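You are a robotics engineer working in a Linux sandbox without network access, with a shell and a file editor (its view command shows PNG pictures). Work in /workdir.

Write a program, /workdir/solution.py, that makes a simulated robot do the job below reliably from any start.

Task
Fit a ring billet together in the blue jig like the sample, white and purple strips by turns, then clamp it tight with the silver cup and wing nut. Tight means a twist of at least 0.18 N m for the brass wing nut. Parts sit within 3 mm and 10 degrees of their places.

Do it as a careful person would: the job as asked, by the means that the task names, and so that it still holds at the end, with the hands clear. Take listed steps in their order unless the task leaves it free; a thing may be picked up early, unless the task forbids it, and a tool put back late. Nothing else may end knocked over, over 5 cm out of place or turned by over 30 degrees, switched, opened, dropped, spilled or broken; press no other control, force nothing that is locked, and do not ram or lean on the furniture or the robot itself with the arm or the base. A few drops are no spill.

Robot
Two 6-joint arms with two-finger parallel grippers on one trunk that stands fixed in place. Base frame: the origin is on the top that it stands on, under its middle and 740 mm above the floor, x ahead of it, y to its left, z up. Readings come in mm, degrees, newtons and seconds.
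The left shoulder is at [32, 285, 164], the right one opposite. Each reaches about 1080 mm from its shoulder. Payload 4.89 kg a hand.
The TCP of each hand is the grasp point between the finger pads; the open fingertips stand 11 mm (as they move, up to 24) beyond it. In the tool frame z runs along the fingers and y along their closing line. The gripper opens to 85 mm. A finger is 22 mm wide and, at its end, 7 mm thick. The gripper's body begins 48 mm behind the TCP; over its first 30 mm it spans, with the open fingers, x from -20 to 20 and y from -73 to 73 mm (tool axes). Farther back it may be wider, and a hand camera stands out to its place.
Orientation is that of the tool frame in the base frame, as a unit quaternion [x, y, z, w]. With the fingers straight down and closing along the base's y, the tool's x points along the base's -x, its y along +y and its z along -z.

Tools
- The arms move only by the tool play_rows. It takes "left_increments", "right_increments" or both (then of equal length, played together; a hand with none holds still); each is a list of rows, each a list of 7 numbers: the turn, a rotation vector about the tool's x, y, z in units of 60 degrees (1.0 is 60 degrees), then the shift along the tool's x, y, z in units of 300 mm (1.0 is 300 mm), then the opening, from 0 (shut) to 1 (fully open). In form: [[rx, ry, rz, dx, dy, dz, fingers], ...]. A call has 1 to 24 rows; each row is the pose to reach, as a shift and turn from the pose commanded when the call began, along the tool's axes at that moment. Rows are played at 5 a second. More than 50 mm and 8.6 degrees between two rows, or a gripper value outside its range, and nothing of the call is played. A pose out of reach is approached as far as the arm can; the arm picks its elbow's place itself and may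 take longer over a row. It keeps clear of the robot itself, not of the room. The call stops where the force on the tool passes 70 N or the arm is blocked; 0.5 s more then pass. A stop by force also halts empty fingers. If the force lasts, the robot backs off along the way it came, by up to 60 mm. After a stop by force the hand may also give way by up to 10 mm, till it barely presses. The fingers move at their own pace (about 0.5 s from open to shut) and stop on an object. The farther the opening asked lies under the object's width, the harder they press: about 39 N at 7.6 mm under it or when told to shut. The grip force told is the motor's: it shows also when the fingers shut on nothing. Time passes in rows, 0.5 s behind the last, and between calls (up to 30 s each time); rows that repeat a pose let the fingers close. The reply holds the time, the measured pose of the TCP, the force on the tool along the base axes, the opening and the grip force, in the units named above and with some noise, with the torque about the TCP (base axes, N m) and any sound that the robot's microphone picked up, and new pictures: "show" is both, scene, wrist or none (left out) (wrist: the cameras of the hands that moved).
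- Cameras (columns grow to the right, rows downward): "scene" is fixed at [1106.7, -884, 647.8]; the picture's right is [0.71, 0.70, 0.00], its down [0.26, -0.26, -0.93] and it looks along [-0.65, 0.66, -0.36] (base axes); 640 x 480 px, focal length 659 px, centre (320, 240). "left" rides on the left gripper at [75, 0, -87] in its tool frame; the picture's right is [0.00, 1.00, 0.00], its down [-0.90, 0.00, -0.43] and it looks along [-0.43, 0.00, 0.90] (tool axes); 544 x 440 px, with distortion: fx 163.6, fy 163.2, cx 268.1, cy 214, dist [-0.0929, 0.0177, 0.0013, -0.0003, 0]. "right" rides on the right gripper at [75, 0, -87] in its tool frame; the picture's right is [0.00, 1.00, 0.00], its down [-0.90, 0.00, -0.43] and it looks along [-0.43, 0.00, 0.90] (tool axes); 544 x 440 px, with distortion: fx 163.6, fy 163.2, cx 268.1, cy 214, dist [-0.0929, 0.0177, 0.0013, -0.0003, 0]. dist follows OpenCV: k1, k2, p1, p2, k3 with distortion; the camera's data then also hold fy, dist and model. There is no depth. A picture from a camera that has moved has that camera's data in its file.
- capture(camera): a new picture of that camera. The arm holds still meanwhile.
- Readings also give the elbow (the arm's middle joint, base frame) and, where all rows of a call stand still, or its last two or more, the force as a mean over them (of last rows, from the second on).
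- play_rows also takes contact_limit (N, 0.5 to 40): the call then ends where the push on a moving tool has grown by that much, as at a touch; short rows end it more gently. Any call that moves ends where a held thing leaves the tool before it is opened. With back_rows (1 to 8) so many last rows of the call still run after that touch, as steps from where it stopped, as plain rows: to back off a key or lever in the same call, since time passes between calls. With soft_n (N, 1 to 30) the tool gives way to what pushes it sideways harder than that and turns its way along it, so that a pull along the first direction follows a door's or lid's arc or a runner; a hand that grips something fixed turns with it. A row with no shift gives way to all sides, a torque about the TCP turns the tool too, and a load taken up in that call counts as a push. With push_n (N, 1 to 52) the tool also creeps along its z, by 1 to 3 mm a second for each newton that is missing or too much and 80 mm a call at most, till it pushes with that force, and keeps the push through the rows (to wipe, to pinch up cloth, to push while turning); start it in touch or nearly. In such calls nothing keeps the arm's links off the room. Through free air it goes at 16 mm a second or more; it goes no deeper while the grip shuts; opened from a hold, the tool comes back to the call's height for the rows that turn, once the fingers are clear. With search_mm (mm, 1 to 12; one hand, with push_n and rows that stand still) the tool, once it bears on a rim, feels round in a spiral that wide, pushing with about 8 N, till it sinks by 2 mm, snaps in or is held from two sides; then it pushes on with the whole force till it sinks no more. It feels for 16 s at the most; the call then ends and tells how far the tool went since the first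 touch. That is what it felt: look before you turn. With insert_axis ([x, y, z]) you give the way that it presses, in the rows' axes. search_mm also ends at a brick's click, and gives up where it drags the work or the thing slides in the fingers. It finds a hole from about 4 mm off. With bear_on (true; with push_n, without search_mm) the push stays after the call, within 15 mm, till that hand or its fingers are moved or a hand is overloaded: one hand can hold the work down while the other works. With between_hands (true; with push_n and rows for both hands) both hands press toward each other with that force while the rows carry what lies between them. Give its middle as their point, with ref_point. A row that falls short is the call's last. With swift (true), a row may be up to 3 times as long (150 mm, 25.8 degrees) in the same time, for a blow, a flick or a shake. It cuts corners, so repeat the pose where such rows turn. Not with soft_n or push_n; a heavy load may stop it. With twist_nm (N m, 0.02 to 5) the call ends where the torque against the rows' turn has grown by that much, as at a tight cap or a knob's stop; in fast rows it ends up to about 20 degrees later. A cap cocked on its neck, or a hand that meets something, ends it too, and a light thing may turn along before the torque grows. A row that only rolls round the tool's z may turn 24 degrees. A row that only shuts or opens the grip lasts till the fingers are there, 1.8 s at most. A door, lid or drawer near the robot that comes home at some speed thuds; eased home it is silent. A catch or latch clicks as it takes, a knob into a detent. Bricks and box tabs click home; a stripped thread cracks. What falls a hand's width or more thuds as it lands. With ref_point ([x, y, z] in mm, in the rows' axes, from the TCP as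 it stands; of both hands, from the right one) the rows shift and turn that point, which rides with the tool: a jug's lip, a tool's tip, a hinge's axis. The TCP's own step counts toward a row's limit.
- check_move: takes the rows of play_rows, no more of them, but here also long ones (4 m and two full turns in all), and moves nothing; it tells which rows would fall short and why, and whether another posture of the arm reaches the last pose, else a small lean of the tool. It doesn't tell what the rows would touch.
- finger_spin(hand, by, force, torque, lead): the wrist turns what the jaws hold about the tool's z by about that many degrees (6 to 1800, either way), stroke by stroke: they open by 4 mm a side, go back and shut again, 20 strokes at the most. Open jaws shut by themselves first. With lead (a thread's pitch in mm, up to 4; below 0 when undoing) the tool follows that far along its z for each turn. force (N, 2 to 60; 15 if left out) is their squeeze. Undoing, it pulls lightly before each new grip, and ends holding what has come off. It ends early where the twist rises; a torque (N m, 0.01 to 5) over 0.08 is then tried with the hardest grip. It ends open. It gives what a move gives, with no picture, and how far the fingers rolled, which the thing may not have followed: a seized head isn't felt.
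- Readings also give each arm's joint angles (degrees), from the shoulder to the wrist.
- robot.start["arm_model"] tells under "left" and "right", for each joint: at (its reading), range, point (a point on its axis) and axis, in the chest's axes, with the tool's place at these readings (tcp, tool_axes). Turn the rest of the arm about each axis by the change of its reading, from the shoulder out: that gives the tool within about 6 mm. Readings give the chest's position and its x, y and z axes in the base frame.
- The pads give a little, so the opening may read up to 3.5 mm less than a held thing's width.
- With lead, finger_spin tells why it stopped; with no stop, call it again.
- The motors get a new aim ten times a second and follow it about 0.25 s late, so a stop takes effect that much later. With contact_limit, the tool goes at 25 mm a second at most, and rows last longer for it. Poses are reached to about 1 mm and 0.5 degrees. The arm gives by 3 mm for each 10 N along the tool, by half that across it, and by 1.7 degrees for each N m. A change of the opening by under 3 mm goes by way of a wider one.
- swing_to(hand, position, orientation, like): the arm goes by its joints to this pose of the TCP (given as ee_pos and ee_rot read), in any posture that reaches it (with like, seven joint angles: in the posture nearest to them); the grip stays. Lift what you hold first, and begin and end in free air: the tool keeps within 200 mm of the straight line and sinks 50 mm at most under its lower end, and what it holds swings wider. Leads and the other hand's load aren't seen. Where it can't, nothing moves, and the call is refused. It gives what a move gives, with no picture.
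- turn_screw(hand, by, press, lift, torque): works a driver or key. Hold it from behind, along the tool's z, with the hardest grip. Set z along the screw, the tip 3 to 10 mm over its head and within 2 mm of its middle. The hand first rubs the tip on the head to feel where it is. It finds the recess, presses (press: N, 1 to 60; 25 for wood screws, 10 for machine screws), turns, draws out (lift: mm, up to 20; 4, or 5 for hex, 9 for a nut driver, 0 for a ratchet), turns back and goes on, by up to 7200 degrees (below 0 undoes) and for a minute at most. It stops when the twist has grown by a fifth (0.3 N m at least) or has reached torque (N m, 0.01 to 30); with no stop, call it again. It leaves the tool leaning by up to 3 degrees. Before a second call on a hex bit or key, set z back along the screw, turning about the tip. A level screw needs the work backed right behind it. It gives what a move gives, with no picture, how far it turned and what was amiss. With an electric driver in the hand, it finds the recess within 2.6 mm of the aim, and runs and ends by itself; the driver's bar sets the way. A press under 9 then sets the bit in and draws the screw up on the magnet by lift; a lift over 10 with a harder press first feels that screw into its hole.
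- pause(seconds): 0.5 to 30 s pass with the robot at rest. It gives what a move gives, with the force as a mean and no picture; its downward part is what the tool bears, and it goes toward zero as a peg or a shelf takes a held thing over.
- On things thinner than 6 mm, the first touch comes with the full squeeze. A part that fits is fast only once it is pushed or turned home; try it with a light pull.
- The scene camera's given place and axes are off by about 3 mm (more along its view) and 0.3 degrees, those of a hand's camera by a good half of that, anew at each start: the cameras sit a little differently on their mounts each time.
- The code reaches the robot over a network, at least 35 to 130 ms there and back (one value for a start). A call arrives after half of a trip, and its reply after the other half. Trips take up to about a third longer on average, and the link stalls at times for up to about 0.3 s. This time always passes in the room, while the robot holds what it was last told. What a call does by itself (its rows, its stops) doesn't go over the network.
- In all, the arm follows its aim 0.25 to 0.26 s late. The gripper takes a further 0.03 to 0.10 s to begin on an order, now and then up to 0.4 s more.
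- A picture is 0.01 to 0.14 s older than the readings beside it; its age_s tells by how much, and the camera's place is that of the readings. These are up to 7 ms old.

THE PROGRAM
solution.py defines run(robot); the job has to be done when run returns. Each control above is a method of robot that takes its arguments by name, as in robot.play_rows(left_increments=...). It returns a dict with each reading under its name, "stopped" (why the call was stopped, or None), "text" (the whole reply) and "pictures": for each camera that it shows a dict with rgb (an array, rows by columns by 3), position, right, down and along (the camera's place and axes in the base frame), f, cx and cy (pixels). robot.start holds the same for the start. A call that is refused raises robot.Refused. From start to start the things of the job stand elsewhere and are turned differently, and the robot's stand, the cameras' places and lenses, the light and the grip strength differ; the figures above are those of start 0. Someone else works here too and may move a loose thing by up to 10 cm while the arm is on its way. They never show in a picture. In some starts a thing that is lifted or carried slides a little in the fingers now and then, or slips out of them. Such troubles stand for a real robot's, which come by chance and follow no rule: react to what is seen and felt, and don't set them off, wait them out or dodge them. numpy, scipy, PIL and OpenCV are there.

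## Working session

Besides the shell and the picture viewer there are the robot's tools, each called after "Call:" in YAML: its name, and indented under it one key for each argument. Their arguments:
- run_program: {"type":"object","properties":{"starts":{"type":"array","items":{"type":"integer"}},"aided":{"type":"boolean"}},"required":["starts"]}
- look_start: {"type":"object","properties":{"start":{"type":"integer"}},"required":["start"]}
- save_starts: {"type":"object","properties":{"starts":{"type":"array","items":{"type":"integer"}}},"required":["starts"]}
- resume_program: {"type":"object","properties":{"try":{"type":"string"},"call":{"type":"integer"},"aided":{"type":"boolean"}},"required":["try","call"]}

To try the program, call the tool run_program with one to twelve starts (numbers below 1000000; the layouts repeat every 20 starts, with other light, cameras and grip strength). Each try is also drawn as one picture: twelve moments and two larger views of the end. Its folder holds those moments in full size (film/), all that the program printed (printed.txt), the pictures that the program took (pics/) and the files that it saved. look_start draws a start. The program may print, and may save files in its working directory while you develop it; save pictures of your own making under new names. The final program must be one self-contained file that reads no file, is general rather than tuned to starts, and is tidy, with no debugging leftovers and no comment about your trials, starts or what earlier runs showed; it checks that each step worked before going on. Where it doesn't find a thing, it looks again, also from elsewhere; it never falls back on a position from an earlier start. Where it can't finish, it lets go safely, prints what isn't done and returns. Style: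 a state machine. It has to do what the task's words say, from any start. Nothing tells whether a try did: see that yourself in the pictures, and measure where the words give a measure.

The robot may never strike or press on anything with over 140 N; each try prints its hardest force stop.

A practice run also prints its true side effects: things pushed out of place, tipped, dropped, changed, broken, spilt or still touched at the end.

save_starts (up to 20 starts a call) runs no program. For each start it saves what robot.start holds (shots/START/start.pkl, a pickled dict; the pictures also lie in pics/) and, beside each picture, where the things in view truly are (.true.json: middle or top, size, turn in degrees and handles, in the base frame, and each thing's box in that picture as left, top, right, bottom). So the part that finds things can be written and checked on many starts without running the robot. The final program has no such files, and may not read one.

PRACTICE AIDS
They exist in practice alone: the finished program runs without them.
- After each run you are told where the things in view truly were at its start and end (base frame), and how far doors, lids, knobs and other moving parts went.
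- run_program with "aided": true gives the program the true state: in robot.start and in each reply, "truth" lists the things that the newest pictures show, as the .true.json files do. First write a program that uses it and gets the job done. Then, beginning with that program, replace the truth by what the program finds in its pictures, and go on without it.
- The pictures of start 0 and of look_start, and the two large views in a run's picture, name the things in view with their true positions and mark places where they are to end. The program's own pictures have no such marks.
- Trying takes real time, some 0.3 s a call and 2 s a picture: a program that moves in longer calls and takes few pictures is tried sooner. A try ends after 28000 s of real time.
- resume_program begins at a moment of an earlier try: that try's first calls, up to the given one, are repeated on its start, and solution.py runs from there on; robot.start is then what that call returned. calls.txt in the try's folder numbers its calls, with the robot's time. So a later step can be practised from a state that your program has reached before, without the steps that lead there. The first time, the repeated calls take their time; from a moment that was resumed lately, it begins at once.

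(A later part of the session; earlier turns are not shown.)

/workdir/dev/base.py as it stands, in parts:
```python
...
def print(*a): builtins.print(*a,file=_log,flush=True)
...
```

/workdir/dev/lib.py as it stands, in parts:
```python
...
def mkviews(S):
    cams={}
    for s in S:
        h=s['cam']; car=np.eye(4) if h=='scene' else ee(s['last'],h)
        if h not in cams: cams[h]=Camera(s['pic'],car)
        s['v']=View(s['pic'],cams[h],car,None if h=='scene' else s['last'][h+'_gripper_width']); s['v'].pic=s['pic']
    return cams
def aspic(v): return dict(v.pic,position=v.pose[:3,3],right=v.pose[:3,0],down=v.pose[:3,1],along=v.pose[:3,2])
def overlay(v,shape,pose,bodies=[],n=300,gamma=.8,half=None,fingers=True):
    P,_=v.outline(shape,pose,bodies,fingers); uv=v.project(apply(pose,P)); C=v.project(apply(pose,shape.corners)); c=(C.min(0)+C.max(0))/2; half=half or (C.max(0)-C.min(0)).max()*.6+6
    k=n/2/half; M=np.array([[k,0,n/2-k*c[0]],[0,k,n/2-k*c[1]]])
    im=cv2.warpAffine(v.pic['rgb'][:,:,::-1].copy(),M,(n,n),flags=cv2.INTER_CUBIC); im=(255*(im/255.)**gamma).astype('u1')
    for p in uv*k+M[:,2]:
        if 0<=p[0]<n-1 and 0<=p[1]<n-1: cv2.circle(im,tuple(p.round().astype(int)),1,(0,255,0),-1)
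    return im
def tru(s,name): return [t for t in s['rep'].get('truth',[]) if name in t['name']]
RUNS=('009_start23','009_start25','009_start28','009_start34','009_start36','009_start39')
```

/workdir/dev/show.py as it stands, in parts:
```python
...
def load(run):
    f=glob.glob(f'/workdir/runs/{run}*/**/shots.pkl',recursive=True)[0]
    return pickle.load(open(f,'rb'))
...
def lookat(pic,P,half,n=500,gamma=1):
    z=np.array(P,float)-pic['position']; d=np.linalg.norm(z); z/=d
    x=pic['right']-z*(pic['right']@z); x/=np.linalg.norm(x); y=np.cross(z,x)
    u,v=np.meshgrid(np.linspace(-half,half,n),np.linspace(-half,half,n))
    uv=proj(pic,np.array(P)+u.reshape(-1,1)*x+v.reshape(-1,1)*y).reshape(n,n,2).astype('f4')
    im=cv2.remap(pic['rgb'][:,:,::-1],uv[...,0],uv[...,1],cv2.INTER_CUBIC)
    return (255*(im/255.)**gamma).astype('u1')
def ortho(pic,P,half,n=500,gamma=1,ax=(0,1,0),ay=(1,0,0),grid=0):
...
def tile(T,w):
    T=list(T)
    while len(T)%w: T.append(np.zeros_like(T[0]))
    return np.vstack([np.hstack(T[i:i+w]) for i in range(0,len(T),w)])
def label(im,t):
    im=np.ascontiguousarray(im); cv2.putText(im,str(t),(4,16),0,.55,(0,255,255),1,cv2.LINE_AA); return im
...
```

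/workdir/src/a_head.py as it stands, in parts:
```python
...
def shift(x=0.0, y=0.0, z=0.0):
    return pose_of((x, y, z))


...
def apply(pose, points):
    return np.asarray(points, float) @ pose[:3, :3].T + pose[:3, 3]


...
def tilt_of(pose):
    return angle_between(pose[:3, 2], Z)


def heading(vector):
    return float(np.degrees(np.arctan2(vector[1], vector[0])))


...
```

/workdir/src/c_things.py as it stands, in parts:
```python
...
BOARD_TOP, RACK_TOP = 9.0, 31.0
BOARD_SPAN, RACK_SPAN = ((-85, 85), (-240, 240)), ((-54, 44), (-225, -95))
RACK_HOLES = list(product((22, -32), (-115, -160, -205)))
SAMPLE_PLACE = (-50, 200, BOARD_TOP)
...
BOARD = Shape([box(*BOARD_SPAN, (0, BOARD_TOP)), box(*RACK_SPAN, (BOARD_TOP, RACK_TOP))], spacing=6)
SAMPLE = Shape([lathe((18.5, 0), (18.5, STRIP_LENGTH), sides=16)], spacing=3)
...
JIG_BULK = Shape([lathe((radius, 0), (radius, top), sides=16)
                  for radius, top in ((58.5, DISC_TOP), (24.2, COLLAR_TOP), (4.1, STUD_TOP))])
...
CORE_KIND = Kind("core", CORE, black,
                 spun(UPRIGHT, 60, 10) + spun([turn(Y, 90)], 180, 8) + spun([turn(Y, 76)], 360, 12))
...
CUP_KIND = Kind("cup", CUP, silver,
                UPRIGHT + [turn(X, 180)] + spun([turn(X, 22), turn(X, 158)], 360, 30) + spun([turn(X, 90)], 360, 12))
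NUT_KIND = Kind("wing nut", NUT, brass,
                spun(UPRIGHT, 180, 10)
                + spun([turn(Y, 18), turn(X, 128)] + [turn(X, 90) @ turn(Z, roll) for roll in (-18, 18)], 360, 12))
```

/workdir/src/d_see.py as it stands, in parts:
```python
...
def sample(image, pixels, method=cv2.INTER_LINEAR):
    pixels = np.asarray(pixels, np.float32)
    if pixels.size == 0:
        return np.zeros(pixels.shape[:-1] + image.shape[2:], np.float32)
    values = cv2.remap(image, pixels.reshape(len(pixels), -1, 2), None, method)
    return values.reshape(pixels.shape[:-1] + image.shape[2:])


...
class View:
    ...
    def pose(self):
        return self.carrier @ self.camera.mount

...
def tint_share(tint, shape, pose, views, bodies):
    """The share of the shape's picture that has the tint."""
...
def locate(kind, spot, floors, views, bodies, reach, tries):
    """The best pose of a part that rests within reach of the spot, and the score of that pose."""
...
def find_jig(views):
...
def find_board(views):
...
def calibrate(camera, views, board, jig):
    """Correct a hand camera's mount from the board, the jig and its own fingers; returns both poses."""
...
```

View /workdir/v/b.png

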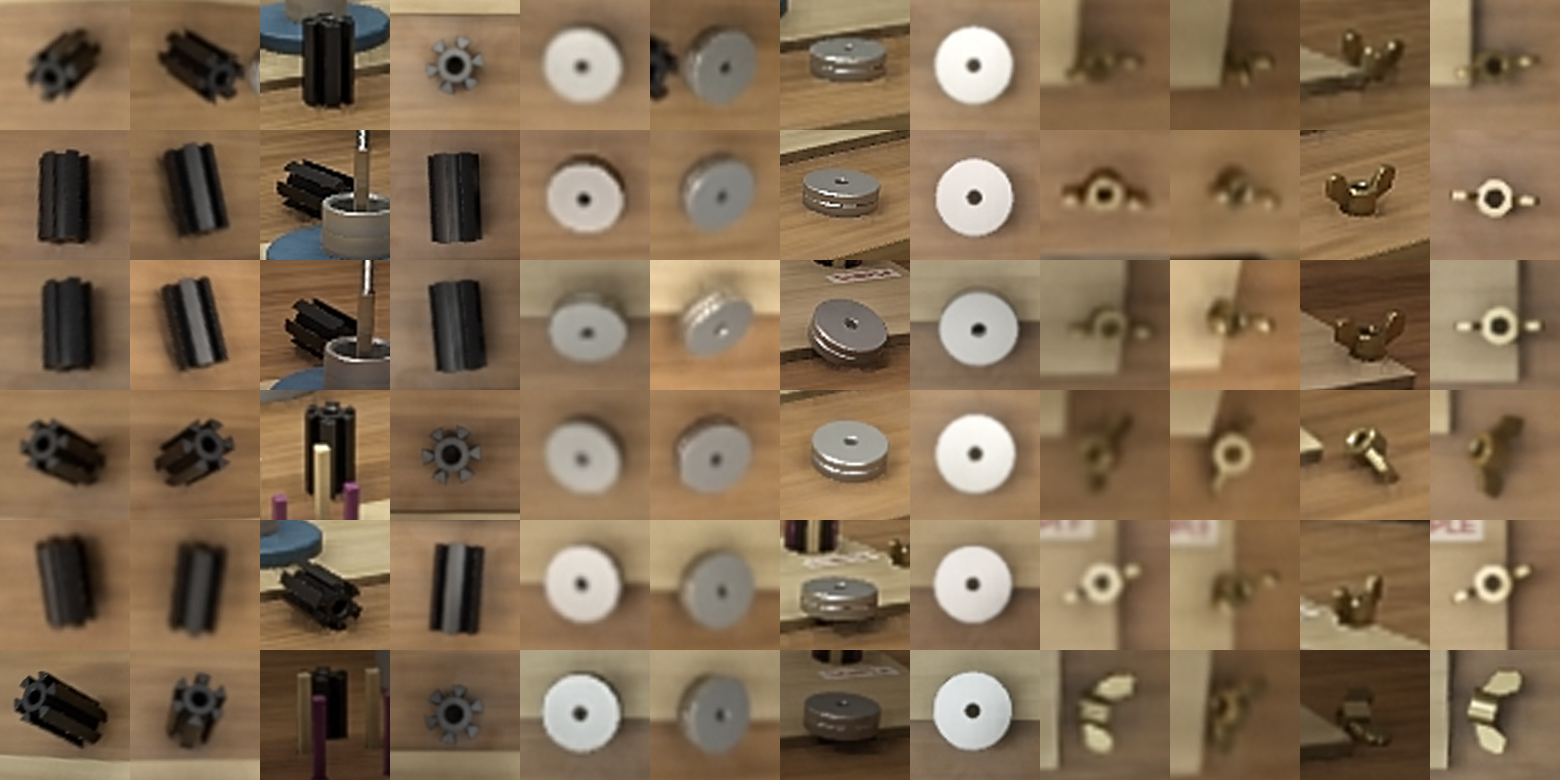

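```bash
cd /workdir/dev && cat >> lib.py <<'EOF'
def calibrated(run):
    S=load(run); cams=mkviews(S)
    sv=[s['v'] for s in S if s['tag']=='survey' and s['cam']!='scene'] or [S[0]['v'],S[8]['v']]
    jig=find_jig(sv); board=find_board(sv)
    for h in HANDS:
        V=[s['v'] for s in S if s['cam']==h and s['tag'] in('cal','survey')]
        board,jig=calibrate(cams[h],V,board,jig)
    return S,cams,board,jig
EOF
cat > t8.py <<'EOF'
from lib import *
T=[]
S,cams,board,jig=calibrated(RUNS[1])
b=np.array([332,60,0])
for s in [s for s in S if s['tag']=='strip']+[S[1]]:
    T.append(ortho(aspic(s['v']),b+[-5,-160,31],90,720,grid=10))
T.append(lookat(S[2]['pic'],b+[0,-160,20],100,720))
cv2.imwrite('/workdir/v/b.png',tile(T,2))
EOF
python3 t8.py
```

```text
(no output)
```

View /workdir/v/b.png

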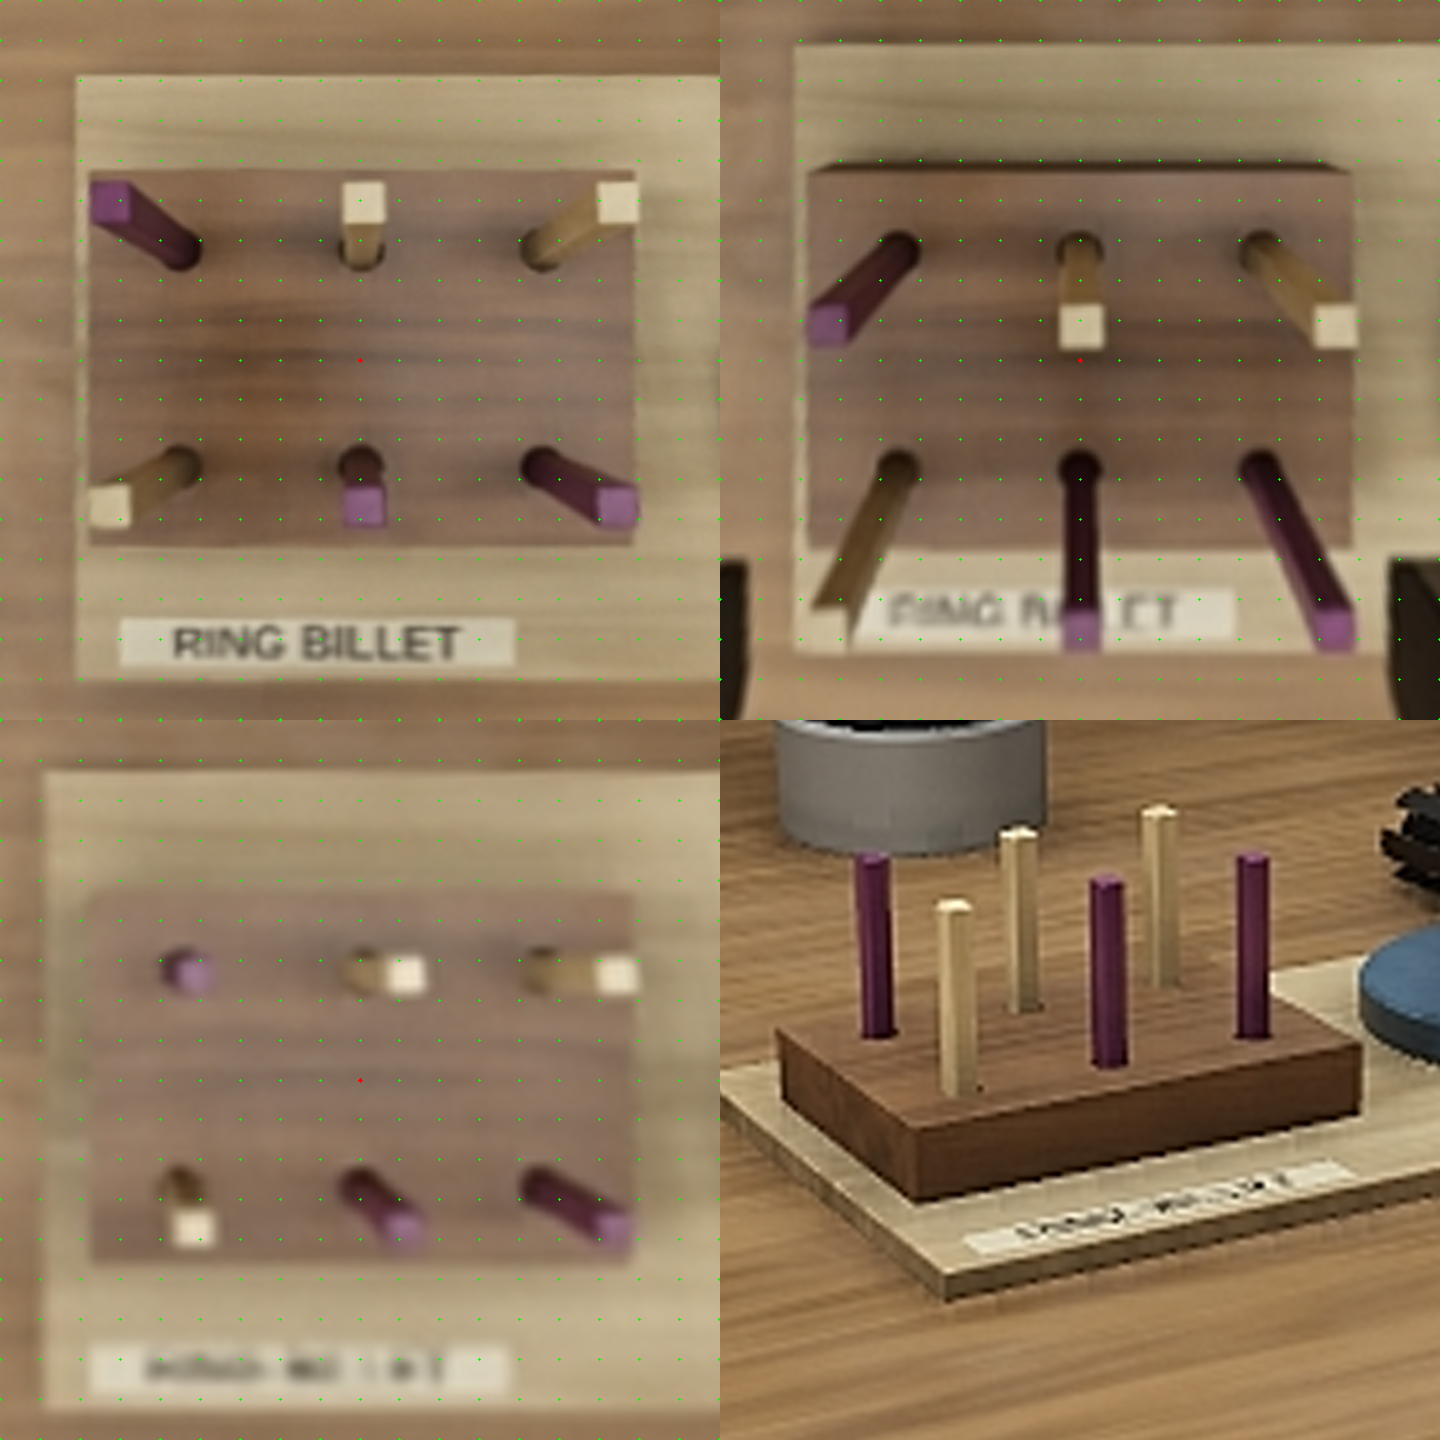

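```bash
cd /workdir/dev && sed -i 's/((-54, 44), (-225, -95))/((-52, 42), (-228, -92))/' ../src/c_things.py && python3 t6.py | grep -v start; cat >> lib.py <<'EOF'
def truth_of(S,name):
    for s in S:
        if tru(s,name): return tru(s,name)[0]
KINDS={'core':CORE_KIND,'cup':CUP_KIND,'nut':NUT_KIND}
EOF
cat > t8.py <<'EOF'
from lib import *
T=[];P={}
for run in RUNS:
    S,cams,board,jig=calibrated(run)
    bodies=[(BOARD,board),(JIG_BULK,jig),(SAMPLE,board@shift(*SAMPLE_PLACE))]
    for name,kind in KINDS.items():
        Sx=[s for s in S if s['tag']==name]; t=truth_of(Sx+S,name); V=[s['v'] for s in Sx]
        t0=time.time(); pose,sc=locate(kind,np.array(t['centre'])+[4,-3,0],(0,9),V[:3],bodies,9,4)
        P[run,name]=pose
        print(run,name,round(sc,2),apply(pose,kind.shape.middle)-t['centre'],round(tilt_of(pose),1),t['tilt'],round(heading(pose[:,0]),1),t['yaw'],round(time.time()-t0,1), [round(tint_share(kind.tint,kind.shape,pose,[v],bodies),2) for v in V+[s['v'] for s in S[:3]]])
        T+=[overlay(v,kind.shape,pose,bodies,n=170) for v in V[:3]]
cv2.imwrite('/workdir/v/b.png',tile(T,9)); pickle.dump(P,open('poses.pkl','wb'))
for v in V: print(v.pose[:3,3]-t['centre'])
EOF
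python3 t8.py | sed 's/np.float32//g'
```

```text
   left [-0.71  0.95 -1.27] [-0.08  0.17 -0.08] [282.23  59.67] 0.13 [282.1   59.99] 0.4 fingers [-0.05  0.3 ] [0.08 0.05]
   right [ 1.19 -3.65 -4.2 ] [-0.03  0.01 -0.12] [282.12  59.7 ] -0.03 [281.94  59.95] 0.4 fingers [ 0.25 -0.12] [0.12 0.04]
   left [-1.15 -1.05 -4.11] [ 0.19 -0.03  0.16] [332.31  59.91] -0.09 [332.05  59.97] 0.4 fingers [ 0.32 -0.1 ] [0.07 0.03]
   right [-0.74  0.6   2.54] [ 0.08 -0.23  0.07] [332.31  60.08] 0.01 [332.1   60.04] 0.4 fingers [-0.26 -0.05] [0.04 0.07]
   left [ 0.22  1.6  -4.62] [ 0.    0.17 -0.21] [282.15 109.92] 0.08 [282.05 110.  ] 0.2 fingers [0.13 0.3 ] [0.08 0.07]
   right [-2.65  1.24  2.64] [ 0.02  0.09 -0.29] [281.87 109.71] 0.04 [281.83 109.88] 0.2 fingers [0.21 0.19] [0.09 0.08]
   left [ 0.01 -0.39 -4.05] [-0.15 -0.06  0.32] [331.83  59.66] -0.14 [331.83  60.03] 0.2 fingers [0.09 0.04] [0.11 0.09]
   right [1.38 0.24 0.74] [-0.14 -0.26  0.15] [332.19  59.64] -0.12 [332.08  59.95] 0.2 fingers [-0.14  0.31] [0.09 0.05]
   left [-1.65 -0.86 -0.84] [-0.07  0.03 -0.25] [332.12  59.95] 0.05 [332.05  60.19] 0.2 fingers [0.36 0.28] [0.08 0.06]
   right [-0.23  1.55 -3.93] [-0.16 -0.19 -0.06] [331.98  59.57] 0.07 [331.98  59.87] 0.2 fingers [0.   0.22] [0.08 0.06]
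   left [ 0.18  0.84 -0.92] [-0.01 -0.09  0.14] [332.08  59.84] -0.12 [353.06  49.95] 0.3 fingers [-0.09 -0.18] [0.11 0.02]
   right [ 2.46 -0.48 -1.  ] [-0.09 -0.06 -0.04] [331.95  59.68] 0.05 [352.98  49.96] 0.3 fingers [0.42 0.35] [0.12 0.06]
   left [ 0.83  1.64 -4.29] [-0.25 -0.    0.13] [282.19 -39.79] -0.14 [268.95 -68.91] 0.3 fingers [ 0.25 -0.44] [0.09 0.03]
   right [-0.95 -1.91 -2.9 ] [ 0.01 -0.25  0.01] [282.28 -40.27] -0.02 [269.15 -69.24] 0.2 fingers [-0.09 -0.34] [0.09 0.04]
   left [0.92 1.95 1.43] [-0.02  0.12  0.11] [282.13   9.83] -0.02 [249.91  21.09] 0.2 fingers [ 0.34 -0.15] [0.08 0.06]
   right [ 0.67  0.41 -0.01] [-0.11 -0.04  0.03] [282.21   9.72] -0.06 [250.07  20.94] 0.2 fingers [0.2  0.18] [0.06 0.03]
009_start23 core 0.4 [0.24 0.18 0.91] 0.2 0 11.6 -109.0 0.6 [(0.57), (0.62), (0.84), (0.91), (0.69), (0.75), (0.71)]
009_start23 cup 0.71 [ 0.12 -0.34  0.68] 4.5 0 -120.4 126.0 0.4 [(0.98), (0.98), (0.9), (0.8), (0.8), (0.64), (0.44)]
009_start23 nut 0.25 [ 0.76 -0.07 -0.67] 17.8 16 120.3 -80.0 0.7 [(0.46), (0.56), (0.58), (0.65), (0.73), (0.85), (0.66)]
009_start25 core 0.55 [0.04 0.24 0.83] 89.7 90 72.5 3.0 0.5 [(0.93), (0.95), (0.93), (0.94), (0.87), (0.85), (0.86)]
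009_start25 cup 0.73 [-0.07 -0.01  0.45] 2.8 0 0.2 -40.0 0.4 [(0.98), (0.92), (0.5), (0.21), (0.75), (0.62), (0.59)]
009_start25 nut 0.51 [-0.38  0.67  1.23] 4.6 0 -94.5 85.0 0.6 [(0.77), (0.8), (0.79), (0.89), (0.56), (0.76), (0.71)]
009_start28 core 0.51 [0.13 0.18 0.67] 87.9 90 11.8 6.0 0.5 [(0.92), (0.92), (0.91), (0.95), (0.86), (0.87), (0.64)]
009_start28 cup 0.65 [-0.24  0.24  0.96] 20.0 22 90.7 -137.0 0.3 [(0.98), (0.61), (0.95), (0.45), (0.83), (0.55), (0.68)]
009_start28 nut 0.46 [-0.21  0.07  0.56] 2.7 0 90.0 91.0 0.6 [(0.6), (0.72), (0.63), (0.74), (0.63), (0.79), (0.61)]
009_start34 core 0.35 [-0.54 -0.04  1.4 ] 0.6 0 4.8 -115.0 0.5 [(0.76), (0.79), (0.87), (0.81), (0.75), (0.76), (0.56)]
009_start34 cup 0.67 [-0.11  0.16  0.44] 3.3 0 0.7 89.0 0.3 [(0.93), (0.96), (0.68), (0.52), (0.73), (0.66), (0.71)]
009_start34 nut 0.36 [ 0.09 -0.16 -0.53] 131.4 128 161.5 -19.0 0.6 [(0.74), (0.81), (0.78), (0.83), (0.83), (0.75), (0.62)]
009_start36 core 0.37 [-0.75 -0.36 -0.41] 92.1 90 57.7 -94.0 0.5 [(0.84), (0.9), (0.91), (0.89), (0.74), (0.76), (0.85)]
009_start36 cup 0.69 [-0.11 -0.2   0.43] 3.6 0 -121.3 -113.0 0.3 [(0.98), (0.99), (0.96), (0.83), (0.95), (0.78), (0.0)]
009_start36 nut 0.47 [-0.36 -0.22  1.63] 7.7 0 111.3 112.0 0.6 [(0.6), (0.76), (0.5), (0.78), (0.66), (0.71), (0.26)]
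009_start39 core 0.33 [0.26 0.25 1.28] 0.4 0 17.9 -42.0 0.5 [(0.82), (0.81), (0.92), (0.85), (0.83), (0.7), (0.53)]
009_start39 cup 0.72 [-0.12 -0.13  0.11] 2.8 0 -150.8 126.0 0.3 [(0.97), (0.81), (0.98), (0.57), (0.89), (0.68), (0.0)]
009_start39 nut 0.47 [ 0.06 -0.47  0.38] 92.1 90 166.5 -14.0 0.6 [(0.84), (0.9), (0.86), (0.84), (0.69), (0.93), (0.69)]
[  5.62   3.62 260.64]
[  3.98   1.05 161.85]
[-58.72  58.58 175.94]
[-52.41 -59.73 171.58]
```

View /workdir/v/b.png

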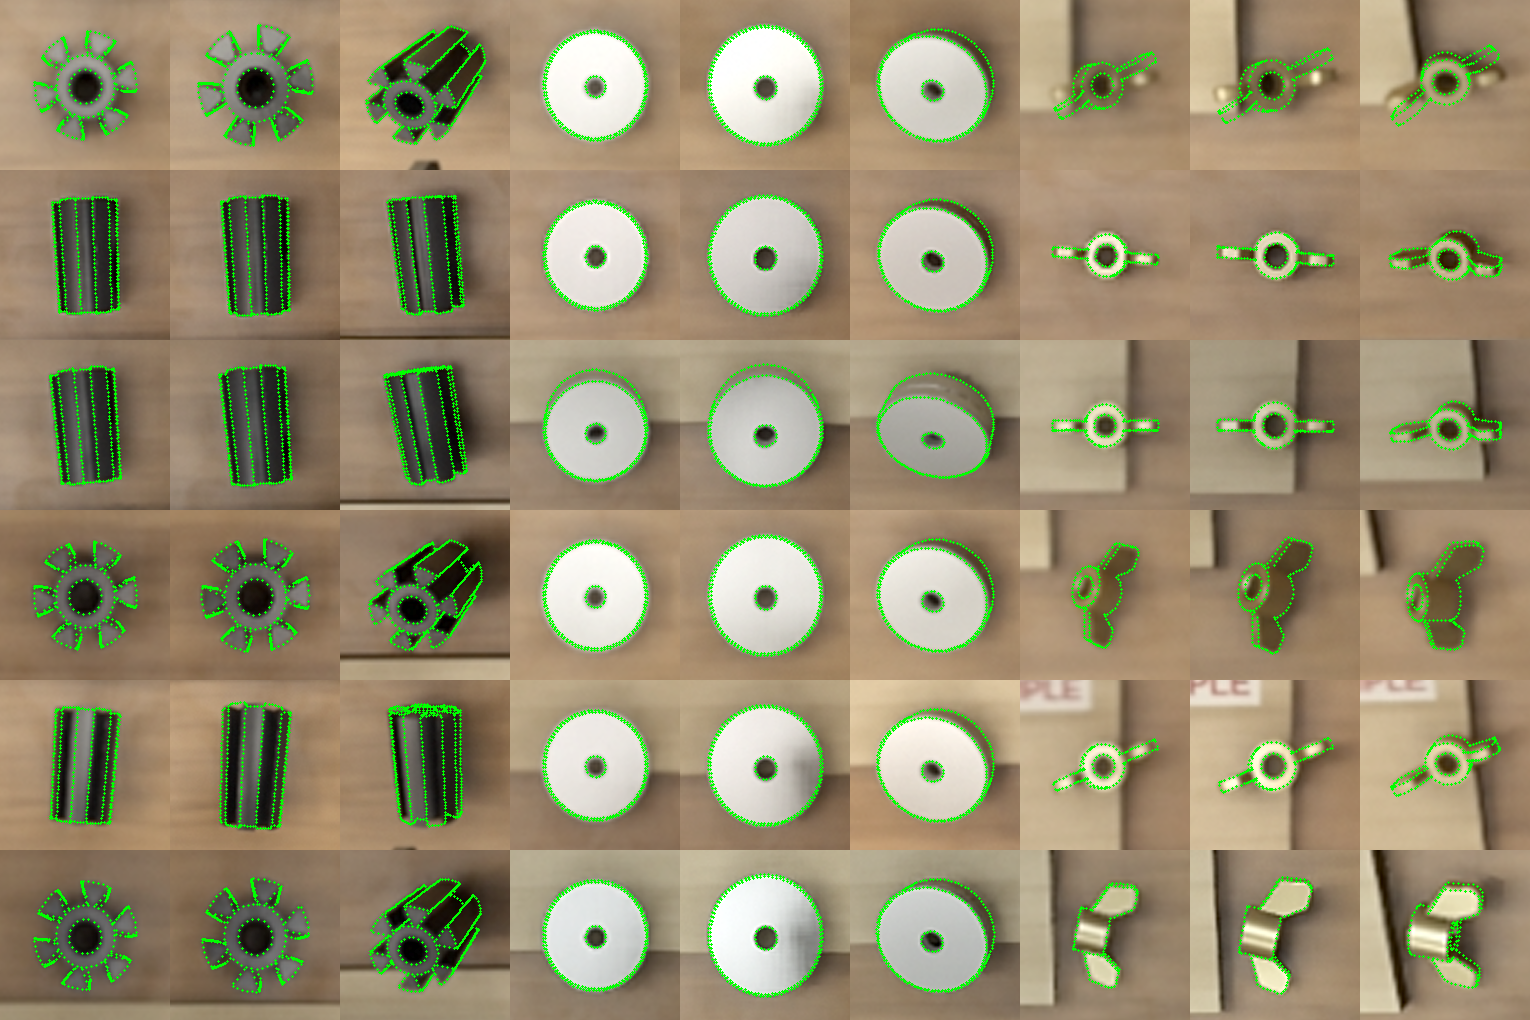

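```bash
cd /workdir && grep -n "RACK_SPAN =" src/c_things.py && ls dev/poses.pkl
python3 - <<'EOF'
import pickle
s=pickle.load(open('/workdir/shots/0/start.pkl','rb'))
print(s.keys()); print(s['arm_model']); print(s['pictures']['scene'].keys(), s['pictures']['left'].keys())
for i in (1,4,11,16):
    s=pickle.load(open(f'/workdir/shots/{i}/start.pkl','rb')); print(s['chest position'], s['arm_model']['left']['joints'][0] if 'joints' in s['arm_model']['left'] else '', s['pictures']['scene']['position'], s['left_ee_pos'], s['right_ee_pos'])
EOF
cat dev/e4.py dev/e5.py dev/e6.py dev/e7.py
```

```text
6:BOARD_SPAN, RACK_SPAN = ((-85, 85), (-240, 240)), ((-52, 42), (-228, -92))
dev/poses.pkl
dict_keys(['stopped', 'text', 'time_s', 'left_ee_pos', 'left_ee_rot', 'left_ft_force', 'left_wrist_torque', 'left_gripper_width', 'left_grasp_force', 'left_joint angles', 'left_elbow', 'right_ee_pos', 'right_ee_rot', 'right_ft_force', 'right_wrist_torque', 'right_gripper_width', 'right_grasp_force', 'right_joint angles', 'right_elbow', 'chest position', 'chest axes', 'pictures', 'arm_model'])
{'left': {'at': [11.8, 2.3, 0.0, 92.11, 94.42, 89.99, 11.8], 'range': [[-170.0, 170.0], [-95.0, 112.0], [0.0, 0.0], [2.0, 164.0], [-66.0, 273.0], [-170.0, 170.0], [-175.0, 175.0]], 'point': [[60.0, 420.0, 0.0], [31.8, 284.9, 0.0], [31.8, 284.9, 0.0], [75.3, 409.7, 424.7], [457.8, 329.7, 394.5], [431.9, 205.4, 394.5], [529.8, 184.9, 294.5]], 'axis': [[0.0, 0.0, -1.0], [0.2045, 0.9789, 0.0], [0.0, 0.0, 0.0], [0.2045, 0.9789, 0.0], [-0.2045, -0.9789, 0.0], [0.9789, -0.2045, 0.0001], [0.0, 0.0001, 1.0]], 'slides': [False, False, False, False, False, False, False], 'tcp': [529.8, 184.9, 152.5], 'tool_axes': [[-1.0, 0.0, 0.0], [0.0, 1.0, -0.0001], [0.0, -0.0001, -1.0]]}, 'right': {'at': [-0.61, -9.98, 0.0,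 100.66, 90.72, 89.94, -0.59], 'range': [[-170.0, 170.0], [-95.0, 112.0], [0.0, 0.0], [2.0, 164.0], [-66.0, 273.0], [-170.0, 170.0], [-175.0, 175.0]], 'point': [[60.0, -420.0, 0.0], [61.5, -282.0, 0.0], [61.5, -282.0, 0.0], [-13.6, -412.2, 418.6], [378.4, -416.4, 414.0], [379.7, -289.4, 414.0], [479.8, -290.3, 314.1]], 'axis': [[0.0, 0.0, 1.0], [0.0106, 0.9999, 0.0], [0.0, 0.0, 0.0], [0.0106, 0.9999, 0.0], [-0.0106, -0.9999, 0.0], [-0.9999, 0.0106, -0.0008], [0.0008, 0.0011, -1.0]], 'slides': [False, False, False, False, False, False, False], 'tcp': [479.9, -290.2, 172.0], 'tool_axes': [[-1.0, 0.0003, -0.0008], [0.0003, 1.0, 0.0011], [0.0008, 0.0011, -1.0]]}}
dict_keys(['position', 'right', 'down', 'along', 'f', 'cx', 'cy', 'age_s', 'rgb']) dict_keys(['position', 'right', 'down', 'along', 'f', 'cx', 'cy', 'fy', 'dist', 'model', 'age_s', 'rgb'])
[-0.0, -0.1, 164.0]  [1199.4 -830.3  600. ] [596.5, 183.1, 281.4] [559.2, -218.7, 261.4]
[0.1, 0.1, 164.0]  [1182.3 -333.6  376.5] [563.8, 256.8, 257.9] [497.5, -259.4, 317.9]
[0.1, -0.1, 164.0]  [1078.4 -445.3  327. ] [542.3, 298.1, 253.9] [537.0, -162.5, 340.9]
[0.2, 0.0, 164.0]  [ 981.6 -781.6  323.4] [558.2, 54.0, 294.7] [495.9, -546.2, 281.7]
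def run(robot):
    b=Bot(robot); T=b.cap('scene')['truth']; tr(T,'jig','cup','nut','core')
    J=np.array([282,60,0.])
    h='right'
    def go(p,R=None,op=None,**k):
        b.move(h,p,R,op,**k)
    def fine(p,R=None,op=None):
        go(p,R,op,hold=1); go(p,R)
    go(b.pose(h)[0]+[0,0,130])
    a=-103+180; d=rz(a)[:,0]; R=rz(a)@DOWN; Q=J+d*20.6
    go(Q+[0,0,215],R); fine(Q+[0,0,166],R)
    go(Q+[0,0,124],contact_limit=4); st(b,h,'s1')
    b.grip(h,14); go(b.pose(h)[0]+[0,0,70]); T=b.cap(h,'sdone')['truth']; tr(T,'core','strip','jig')
    go([420,-300,200],DOWN)
    for w in (85,60,47,35,16,0):
        go([420,-300,32],DOWN,w,hold=2); 
        b.play(h,[[0,0,0,0,0,i/300,w/85] for i in range(1,25)],contact_limit=3); st(b,h,'touch%d'%w)
    go([420,-300,200],DOWN,85)
    h='left'
    fine([440,100,200]); T=b.cap(h,'pre')['truth']; tr(T,'cup','nut')
    C=np.array(find(T,'cup')[0]['centre'])*[1,1,0]; fine(C+[0,0,70],DOWN,70);T=b.cap(h,'pre')['truth']; tr(T,'cup','nut')
    C=np.array(find(T,'cup')[0]['centre'])*[1,1,0]; fine(C+[0,0,60],DOWN,70)
    fine(C+[0,0,25]); b.grip(h,0); st(b,h,'cupgrip'); b.cap(h,'cupgrip')
    go(C+[0,0,200]); 
    go([450,0,250],rz(0)@rx(-50)@DOWN); b.cap('scene','cupunder')
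    b.move('right',[450,-130,130],rz(90)@ry(-80)@DOWN); b.cap('right','cupunder'); b.move('right',[400,-300,200],DOWN)
    go(J+[0,0,200],DOWN)
    fine(J+[0,0,150],DOWN); tr(b.cap(h,'cupover')['truth'],'cup')
    go(J+[0,0,105],contact_limit=5); st(b,h,'cupin'); tr(b.cap(h,'cupin')['truth'],'cup','jig')
    if b.pose(h)[0][2]>125:
        b.play(h,[[0]*7]*2,push_n=8,search_mm=4); st(b,h,'search'); tr(b.cap(h,'cupin')['truth'],'cup','jig')
    b.grip(h,65); go(J+[0,0,170]); T=b.cap(h,'cupdone')['truth']; tr(T,'cup','jig','strip','core','nut')
    n=find(T,'nut')[0]; N=np.array(n['centre'])-[0,0,10]; R=rz((n['yaw']+90)%180-90)@DOWN
    go(N+[0,0,170],R,35); fine(N+[0,0,60],R); T=b.cap(h,'nutpre')['truth']; tr(T,'nut')
    n=find(T,'nut')[0]; N=np.array(n['centre'])-[0,0,10]; R=rz((n['yaw']+90)%180-90)@DOWN
    fine(N+[0,0,60],R); fine(N+[0,0,27],R); b.grip(h,0); st(b,h,'nutgrip'); b.cap(h,'nutgrip')
    go(N+[0,0,170]); go(J+[0,0,180],DOWN); fine(J+[0,0,151],DOWN); tr(b.cap(h,'nutover')['truth'],'nut')
    go(J+[0,0,135],contact_limit=4,step=2); st(b,h,'nuton'); tr(b.cap(h,'nuton')['truth'],'nut','jig')
    for i in range(4):
        b.last=robot.finger_spin(hand=h,by=360 if i==0 else 1800,lead=1.25,torque=0.25); st(b,h,'spin'); tr(b.cap(h,'spin')['truth'],'nut','jig','cup','core')
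    go(J+[0,0,200]); b.cap('scene')
def run(robot):
    b=Bot(robot)
    J=np.array([282,60,0.]); h='left'
    for i in range(16):
        t=time.time()
        rows=[[0,0,22.5*k/60,0,0,0,0] for k in range(1,9)]
        if i<2: b.play(h,rows,push_n=4,twist_nm=0.25)
        else: b.play(h,[[0,0,22.5*k/60,0,0,0.625*k/8/300,0] for k in range(1,9)],twist_nm=0.25)
        st(b,h,'turn%d'%i); stop=b.last['stopped']
        if stop:
            b.last=robot.pause(seconds=.5); st(b,h,'pause')
        b.grip(h,52,1); 
        p=b.pose(h)[0]
        T=b.cap(h,'spin')['truth']; tr(T,'nut','jig','cup','core')
        if stop: break
        n=find(T,'nut')[0]
        b.play(h,[[0,0,-22.5*k/60,0,0,0,52/85] for k in range(1,9)])
        b.move(h,[282,60,n['centre'][2]-10+27],rz((n['yaw']+90)%180-90)@DOWN)
        b.grip(h,0,1); st(b,h,' grip'); print(time.time()-t)
    b.move(h,b.pose(h)[0]+[0,0,60],op=52); b.cap('scene')
def run(robot):
    b=Bot(robot)
    h='left'
    def yaw(): 
        R=b.pose(h)[1]; return round(float(np.degrees(np.arctan2(-R[1,0],-R[0,0]))),1)
    print(yaw())
    for i in range(14):
        b.play(h,[[0,0,4/60,0,0,0,0]]*6); st(b,h,'t %s'%yaw())
        T=b.cap(h,'spin')['truth']; tr(T,'nut','jig','cup')
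    b.move(h,b.pose(h)[0]+[0,0,15],step=5); b.last=robot.pause(seconds=1); st(b,h,'lift')
def run(robot):
    b=Bot(robot); T=robot.start['truth']
    J=np.array(find(T,'jig')[0]['centre'])*[1,1,0]
    def camat(h,c,R,tag):
        r=b.move(h,np.array(c)-R@np.array([75,0,-87.]),R,hold=1,step=48,turn=8.4)
        return b.cap(h,tag)['truth']
    park={'left':[400,430,300],'right':[400,-430,300]}
    T=camat('left',[290,200,390],DOWN,'survey')+camat('right',[290,-170,390],DOWN,'survey')+b.cap('scene','survey')['truth']
    def view(h,P,yaw,back,up,tag,tilt=0,side=0):
        return camat(h,np.array(P)+rz(yaw)@[-back,side,up],rz(yaw)@ry(tilt)@DOWN,tag)
    b.move('left',park['left'])
    for h in ('right','left'):
        for yaw,back,z,tilt in ((-70,30,240,0),(0,-70,260,25),(0,140,250,-15),(70,30,240,0)):
            view(h,J,yaw,back,z,'cal',tilt)
        if h=='right':
            S=np.mean([t['centre'] for t in find(T,'strip')],0)*[1,1,0]
            view(h,S,0,0,210,'strip'); view(h,S,0,70,210,'strip')
        for n in ('core','cup','nut'):
            c=np.array(find(T,n)[0]['centre'])*[1,1,0]
            if (c[1]>0)!=(h=='left'): continue
            b.move(h,[*b.pose(h)[0][:2],200])
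            T=view(h,c,0,0,270,n)+T; c=np.array(find(T,n)[0]['centre'])*[1,1,0]
            z=230 if c[0]<J[0] and abs(c[1]-J[1])<260 else 190 if c[0]<J[0]+60 else 170
            view(h,c,0,0,z,n); view(h,c,0,60,z+15,n,side=60); view(h,c,0,60,z+15,n,side=-60)
        b.move(h,[*b.pose(h)[0][:2],220])
        b.move(h,park[h],DOWN)
    b.cap('scene','end')
```

```bash
cd /workdir/dev && cat > t9.py <<'EOF'
from lib import *
T=[]
for i in range(20):
    s=pickle.load(open(f'/workdir/shots/{i}/start.pkl','rb')); p=s['pictures']['scene']; print(i,p['position'],p['f'],s['left_ee_pos'], s['right_ee_pos'], s['left_ee_rot'], s['right_ee_rot'])
    T.append(label(cv2.resize(p['rgb'][:,:,::-1],(384,288),interpolation=cv2.INTER_AREA),i))
cv2.imwrite('/workdir/v/a.png',tile(T,4))
EOF
python3 t9.py
```

```text
0 [1106.7 -884.   647.8] 659.4 [529.7, 184.8, 316.4] [480.0, -290.2, 336.0] [0.0, 1.0, 0.0, 0.0] [0.0, 1.0, 0.001, 0.0]
1 [1199.4 -830.3  600. ] 659.4 [596.5, 183.1, 281.4] [559.2, -218.7, 261.4] [0.0, 1.0, 0.0, 0.0] [0.0, 1.0, 0.0, 0.0]
2 [1073.1 -627.6  539.6] 585.4 [560.8, -15.6, 339.6] [500.3, -633.1, 254.4] [0.0, 1.0, 0.0, 0.0] [0.0, 1.0, -0.001, 0.001]
3 [1163.8 -284.5  479.4] 523.5 [624.1, 354.2, 254.2] [464.3, -99.0, 362.0] [0.0, 1.0, 0.0, 0.0] [0.0, 1.0, 0.0, 0.0]
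4 [1182.3 -333.6  376.5] 580.3 [563.8, 256.8, 257.9] [497.5, -259.4, 317.9] [0.0, 1.0, 0.0, 0.0] [0.0, 1.0, 0.0, 0.0]
5 [1119.3 -384.1  350.4] 605.3 [515.9, 220.8, 266.4] [516.5, -219.1, 278.7] [0.0, 1.0, 0.0, 0.0] [0.0, 1.0, 0.0, 0.0]
6 [1138.4 -499.1  342. ] 517.1 [649.7, 437.0, 304.1] [573.9, -208.5, 302.8] [0.0, 1.0, 0.0, 0.0] [0.0, 1.0, 0.0, 0.0]
7 [1422.1 -521.9  665. ] 659.4 [532.0, 178.1, 318.6] [563.9, -310.5, 262.1] [0.0, 1.0, 0.0, 0.0] [0.0, 1.0, 0.0, 0.0]
8 [1186.6 -381.   359.3] 554.7 [585.2, 294.4, 361.2] [655.0, -349.0, 316.6] [0.0, 1.0, 0.0, 0.0] [0.0, 1.0, 0.0, 0.0]
9 [1151.6 -403.5  431.5] 635.7 [559.8, 40.6, 342.2] [506.5, -449.2, 323.9] [0.0, 1.0, 0.0, 0.0] [0.0, 1.0, 0.0, 0.0]
10 [1181.4 -515.9  521.3] 602.1 [560.9, 15.7, 348.9] [480.8, -605.9, 274.1] [0.0, 1.0, 0.0, 0.0] [0.0, 1.0, 0.0, 0.001]
11 [1078.4 -445.3  327. ] 590.5 [542.3, 298.1, 253.9] [537.0, -162.5, 340.9] [0.0, 1.0, 0.0, 0.0] [0.0, 1.0, 0.0, 0.0]
12 [1023.1 -661.6  419.9] 659.4 [533.1, 174.5, 259.9] [581.2, -357.6, 253.9] [0.0, 1.0, 0.0, 0.0] [0.0, 1.0, 0.0, 0.0]
13 [1122.5 -497.7  400.2] 530.1 [682.5, 243.6, 256.4] [547.2, -240.7, 309.5] [0.0, 1.0, 0.0, 0.0] [0.0, 1.0, 0.0, 0.0]
14 [1184.  -338.   353.6] 614.2 [624.5, 206.6, 320.5] [589.6, -317.5, 259.0] [0.0, 1.0, 0.0, 0.0] [0.0, 1.0, 0.0, 0.0]
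15 [1479.4 -410.   639.1] 659.4 [566.6, 237.9, 315.7] [633.6, -281.2, 285.2] [0.0, 1.0, 0.0, 0.0] [0.0, 1.0, 0.0, 0.0]
16 [ 981.6 -781.6  323.4] 659.4 [558.2, 54.0, 294.7] [495.9, -546.2, 281.7] [0.0, 1.0, 0.0, 0.0] [0.0, 1.0, 0.0, 0.001]
17 [1220.7 -852.6  553.3] 659.4 [625.0, 227.6, 280.5] [498.5, -257.7, 346.5] [0.0, 1.0, 0.0, 0.0] [0.0, 1.0, 0.0, 0.0]
18 [1155.9 -287.1  524.3] 513.3 [597.7, 203.3, 298.1] [598.4, -437.8, 293.9] [0.0, 1.0, 0.0, 0.0] [0.0, 1.0, 0.0, 0.0]
19 [1154.7 -277.2  453.7] 630.0 [465.7, 92.2, 360.3] [593.8, -335.6, 272.8] [0.0, 1.0, 0.0, 0.0] [0.0, 1.0, 0.0, 0.0]
```

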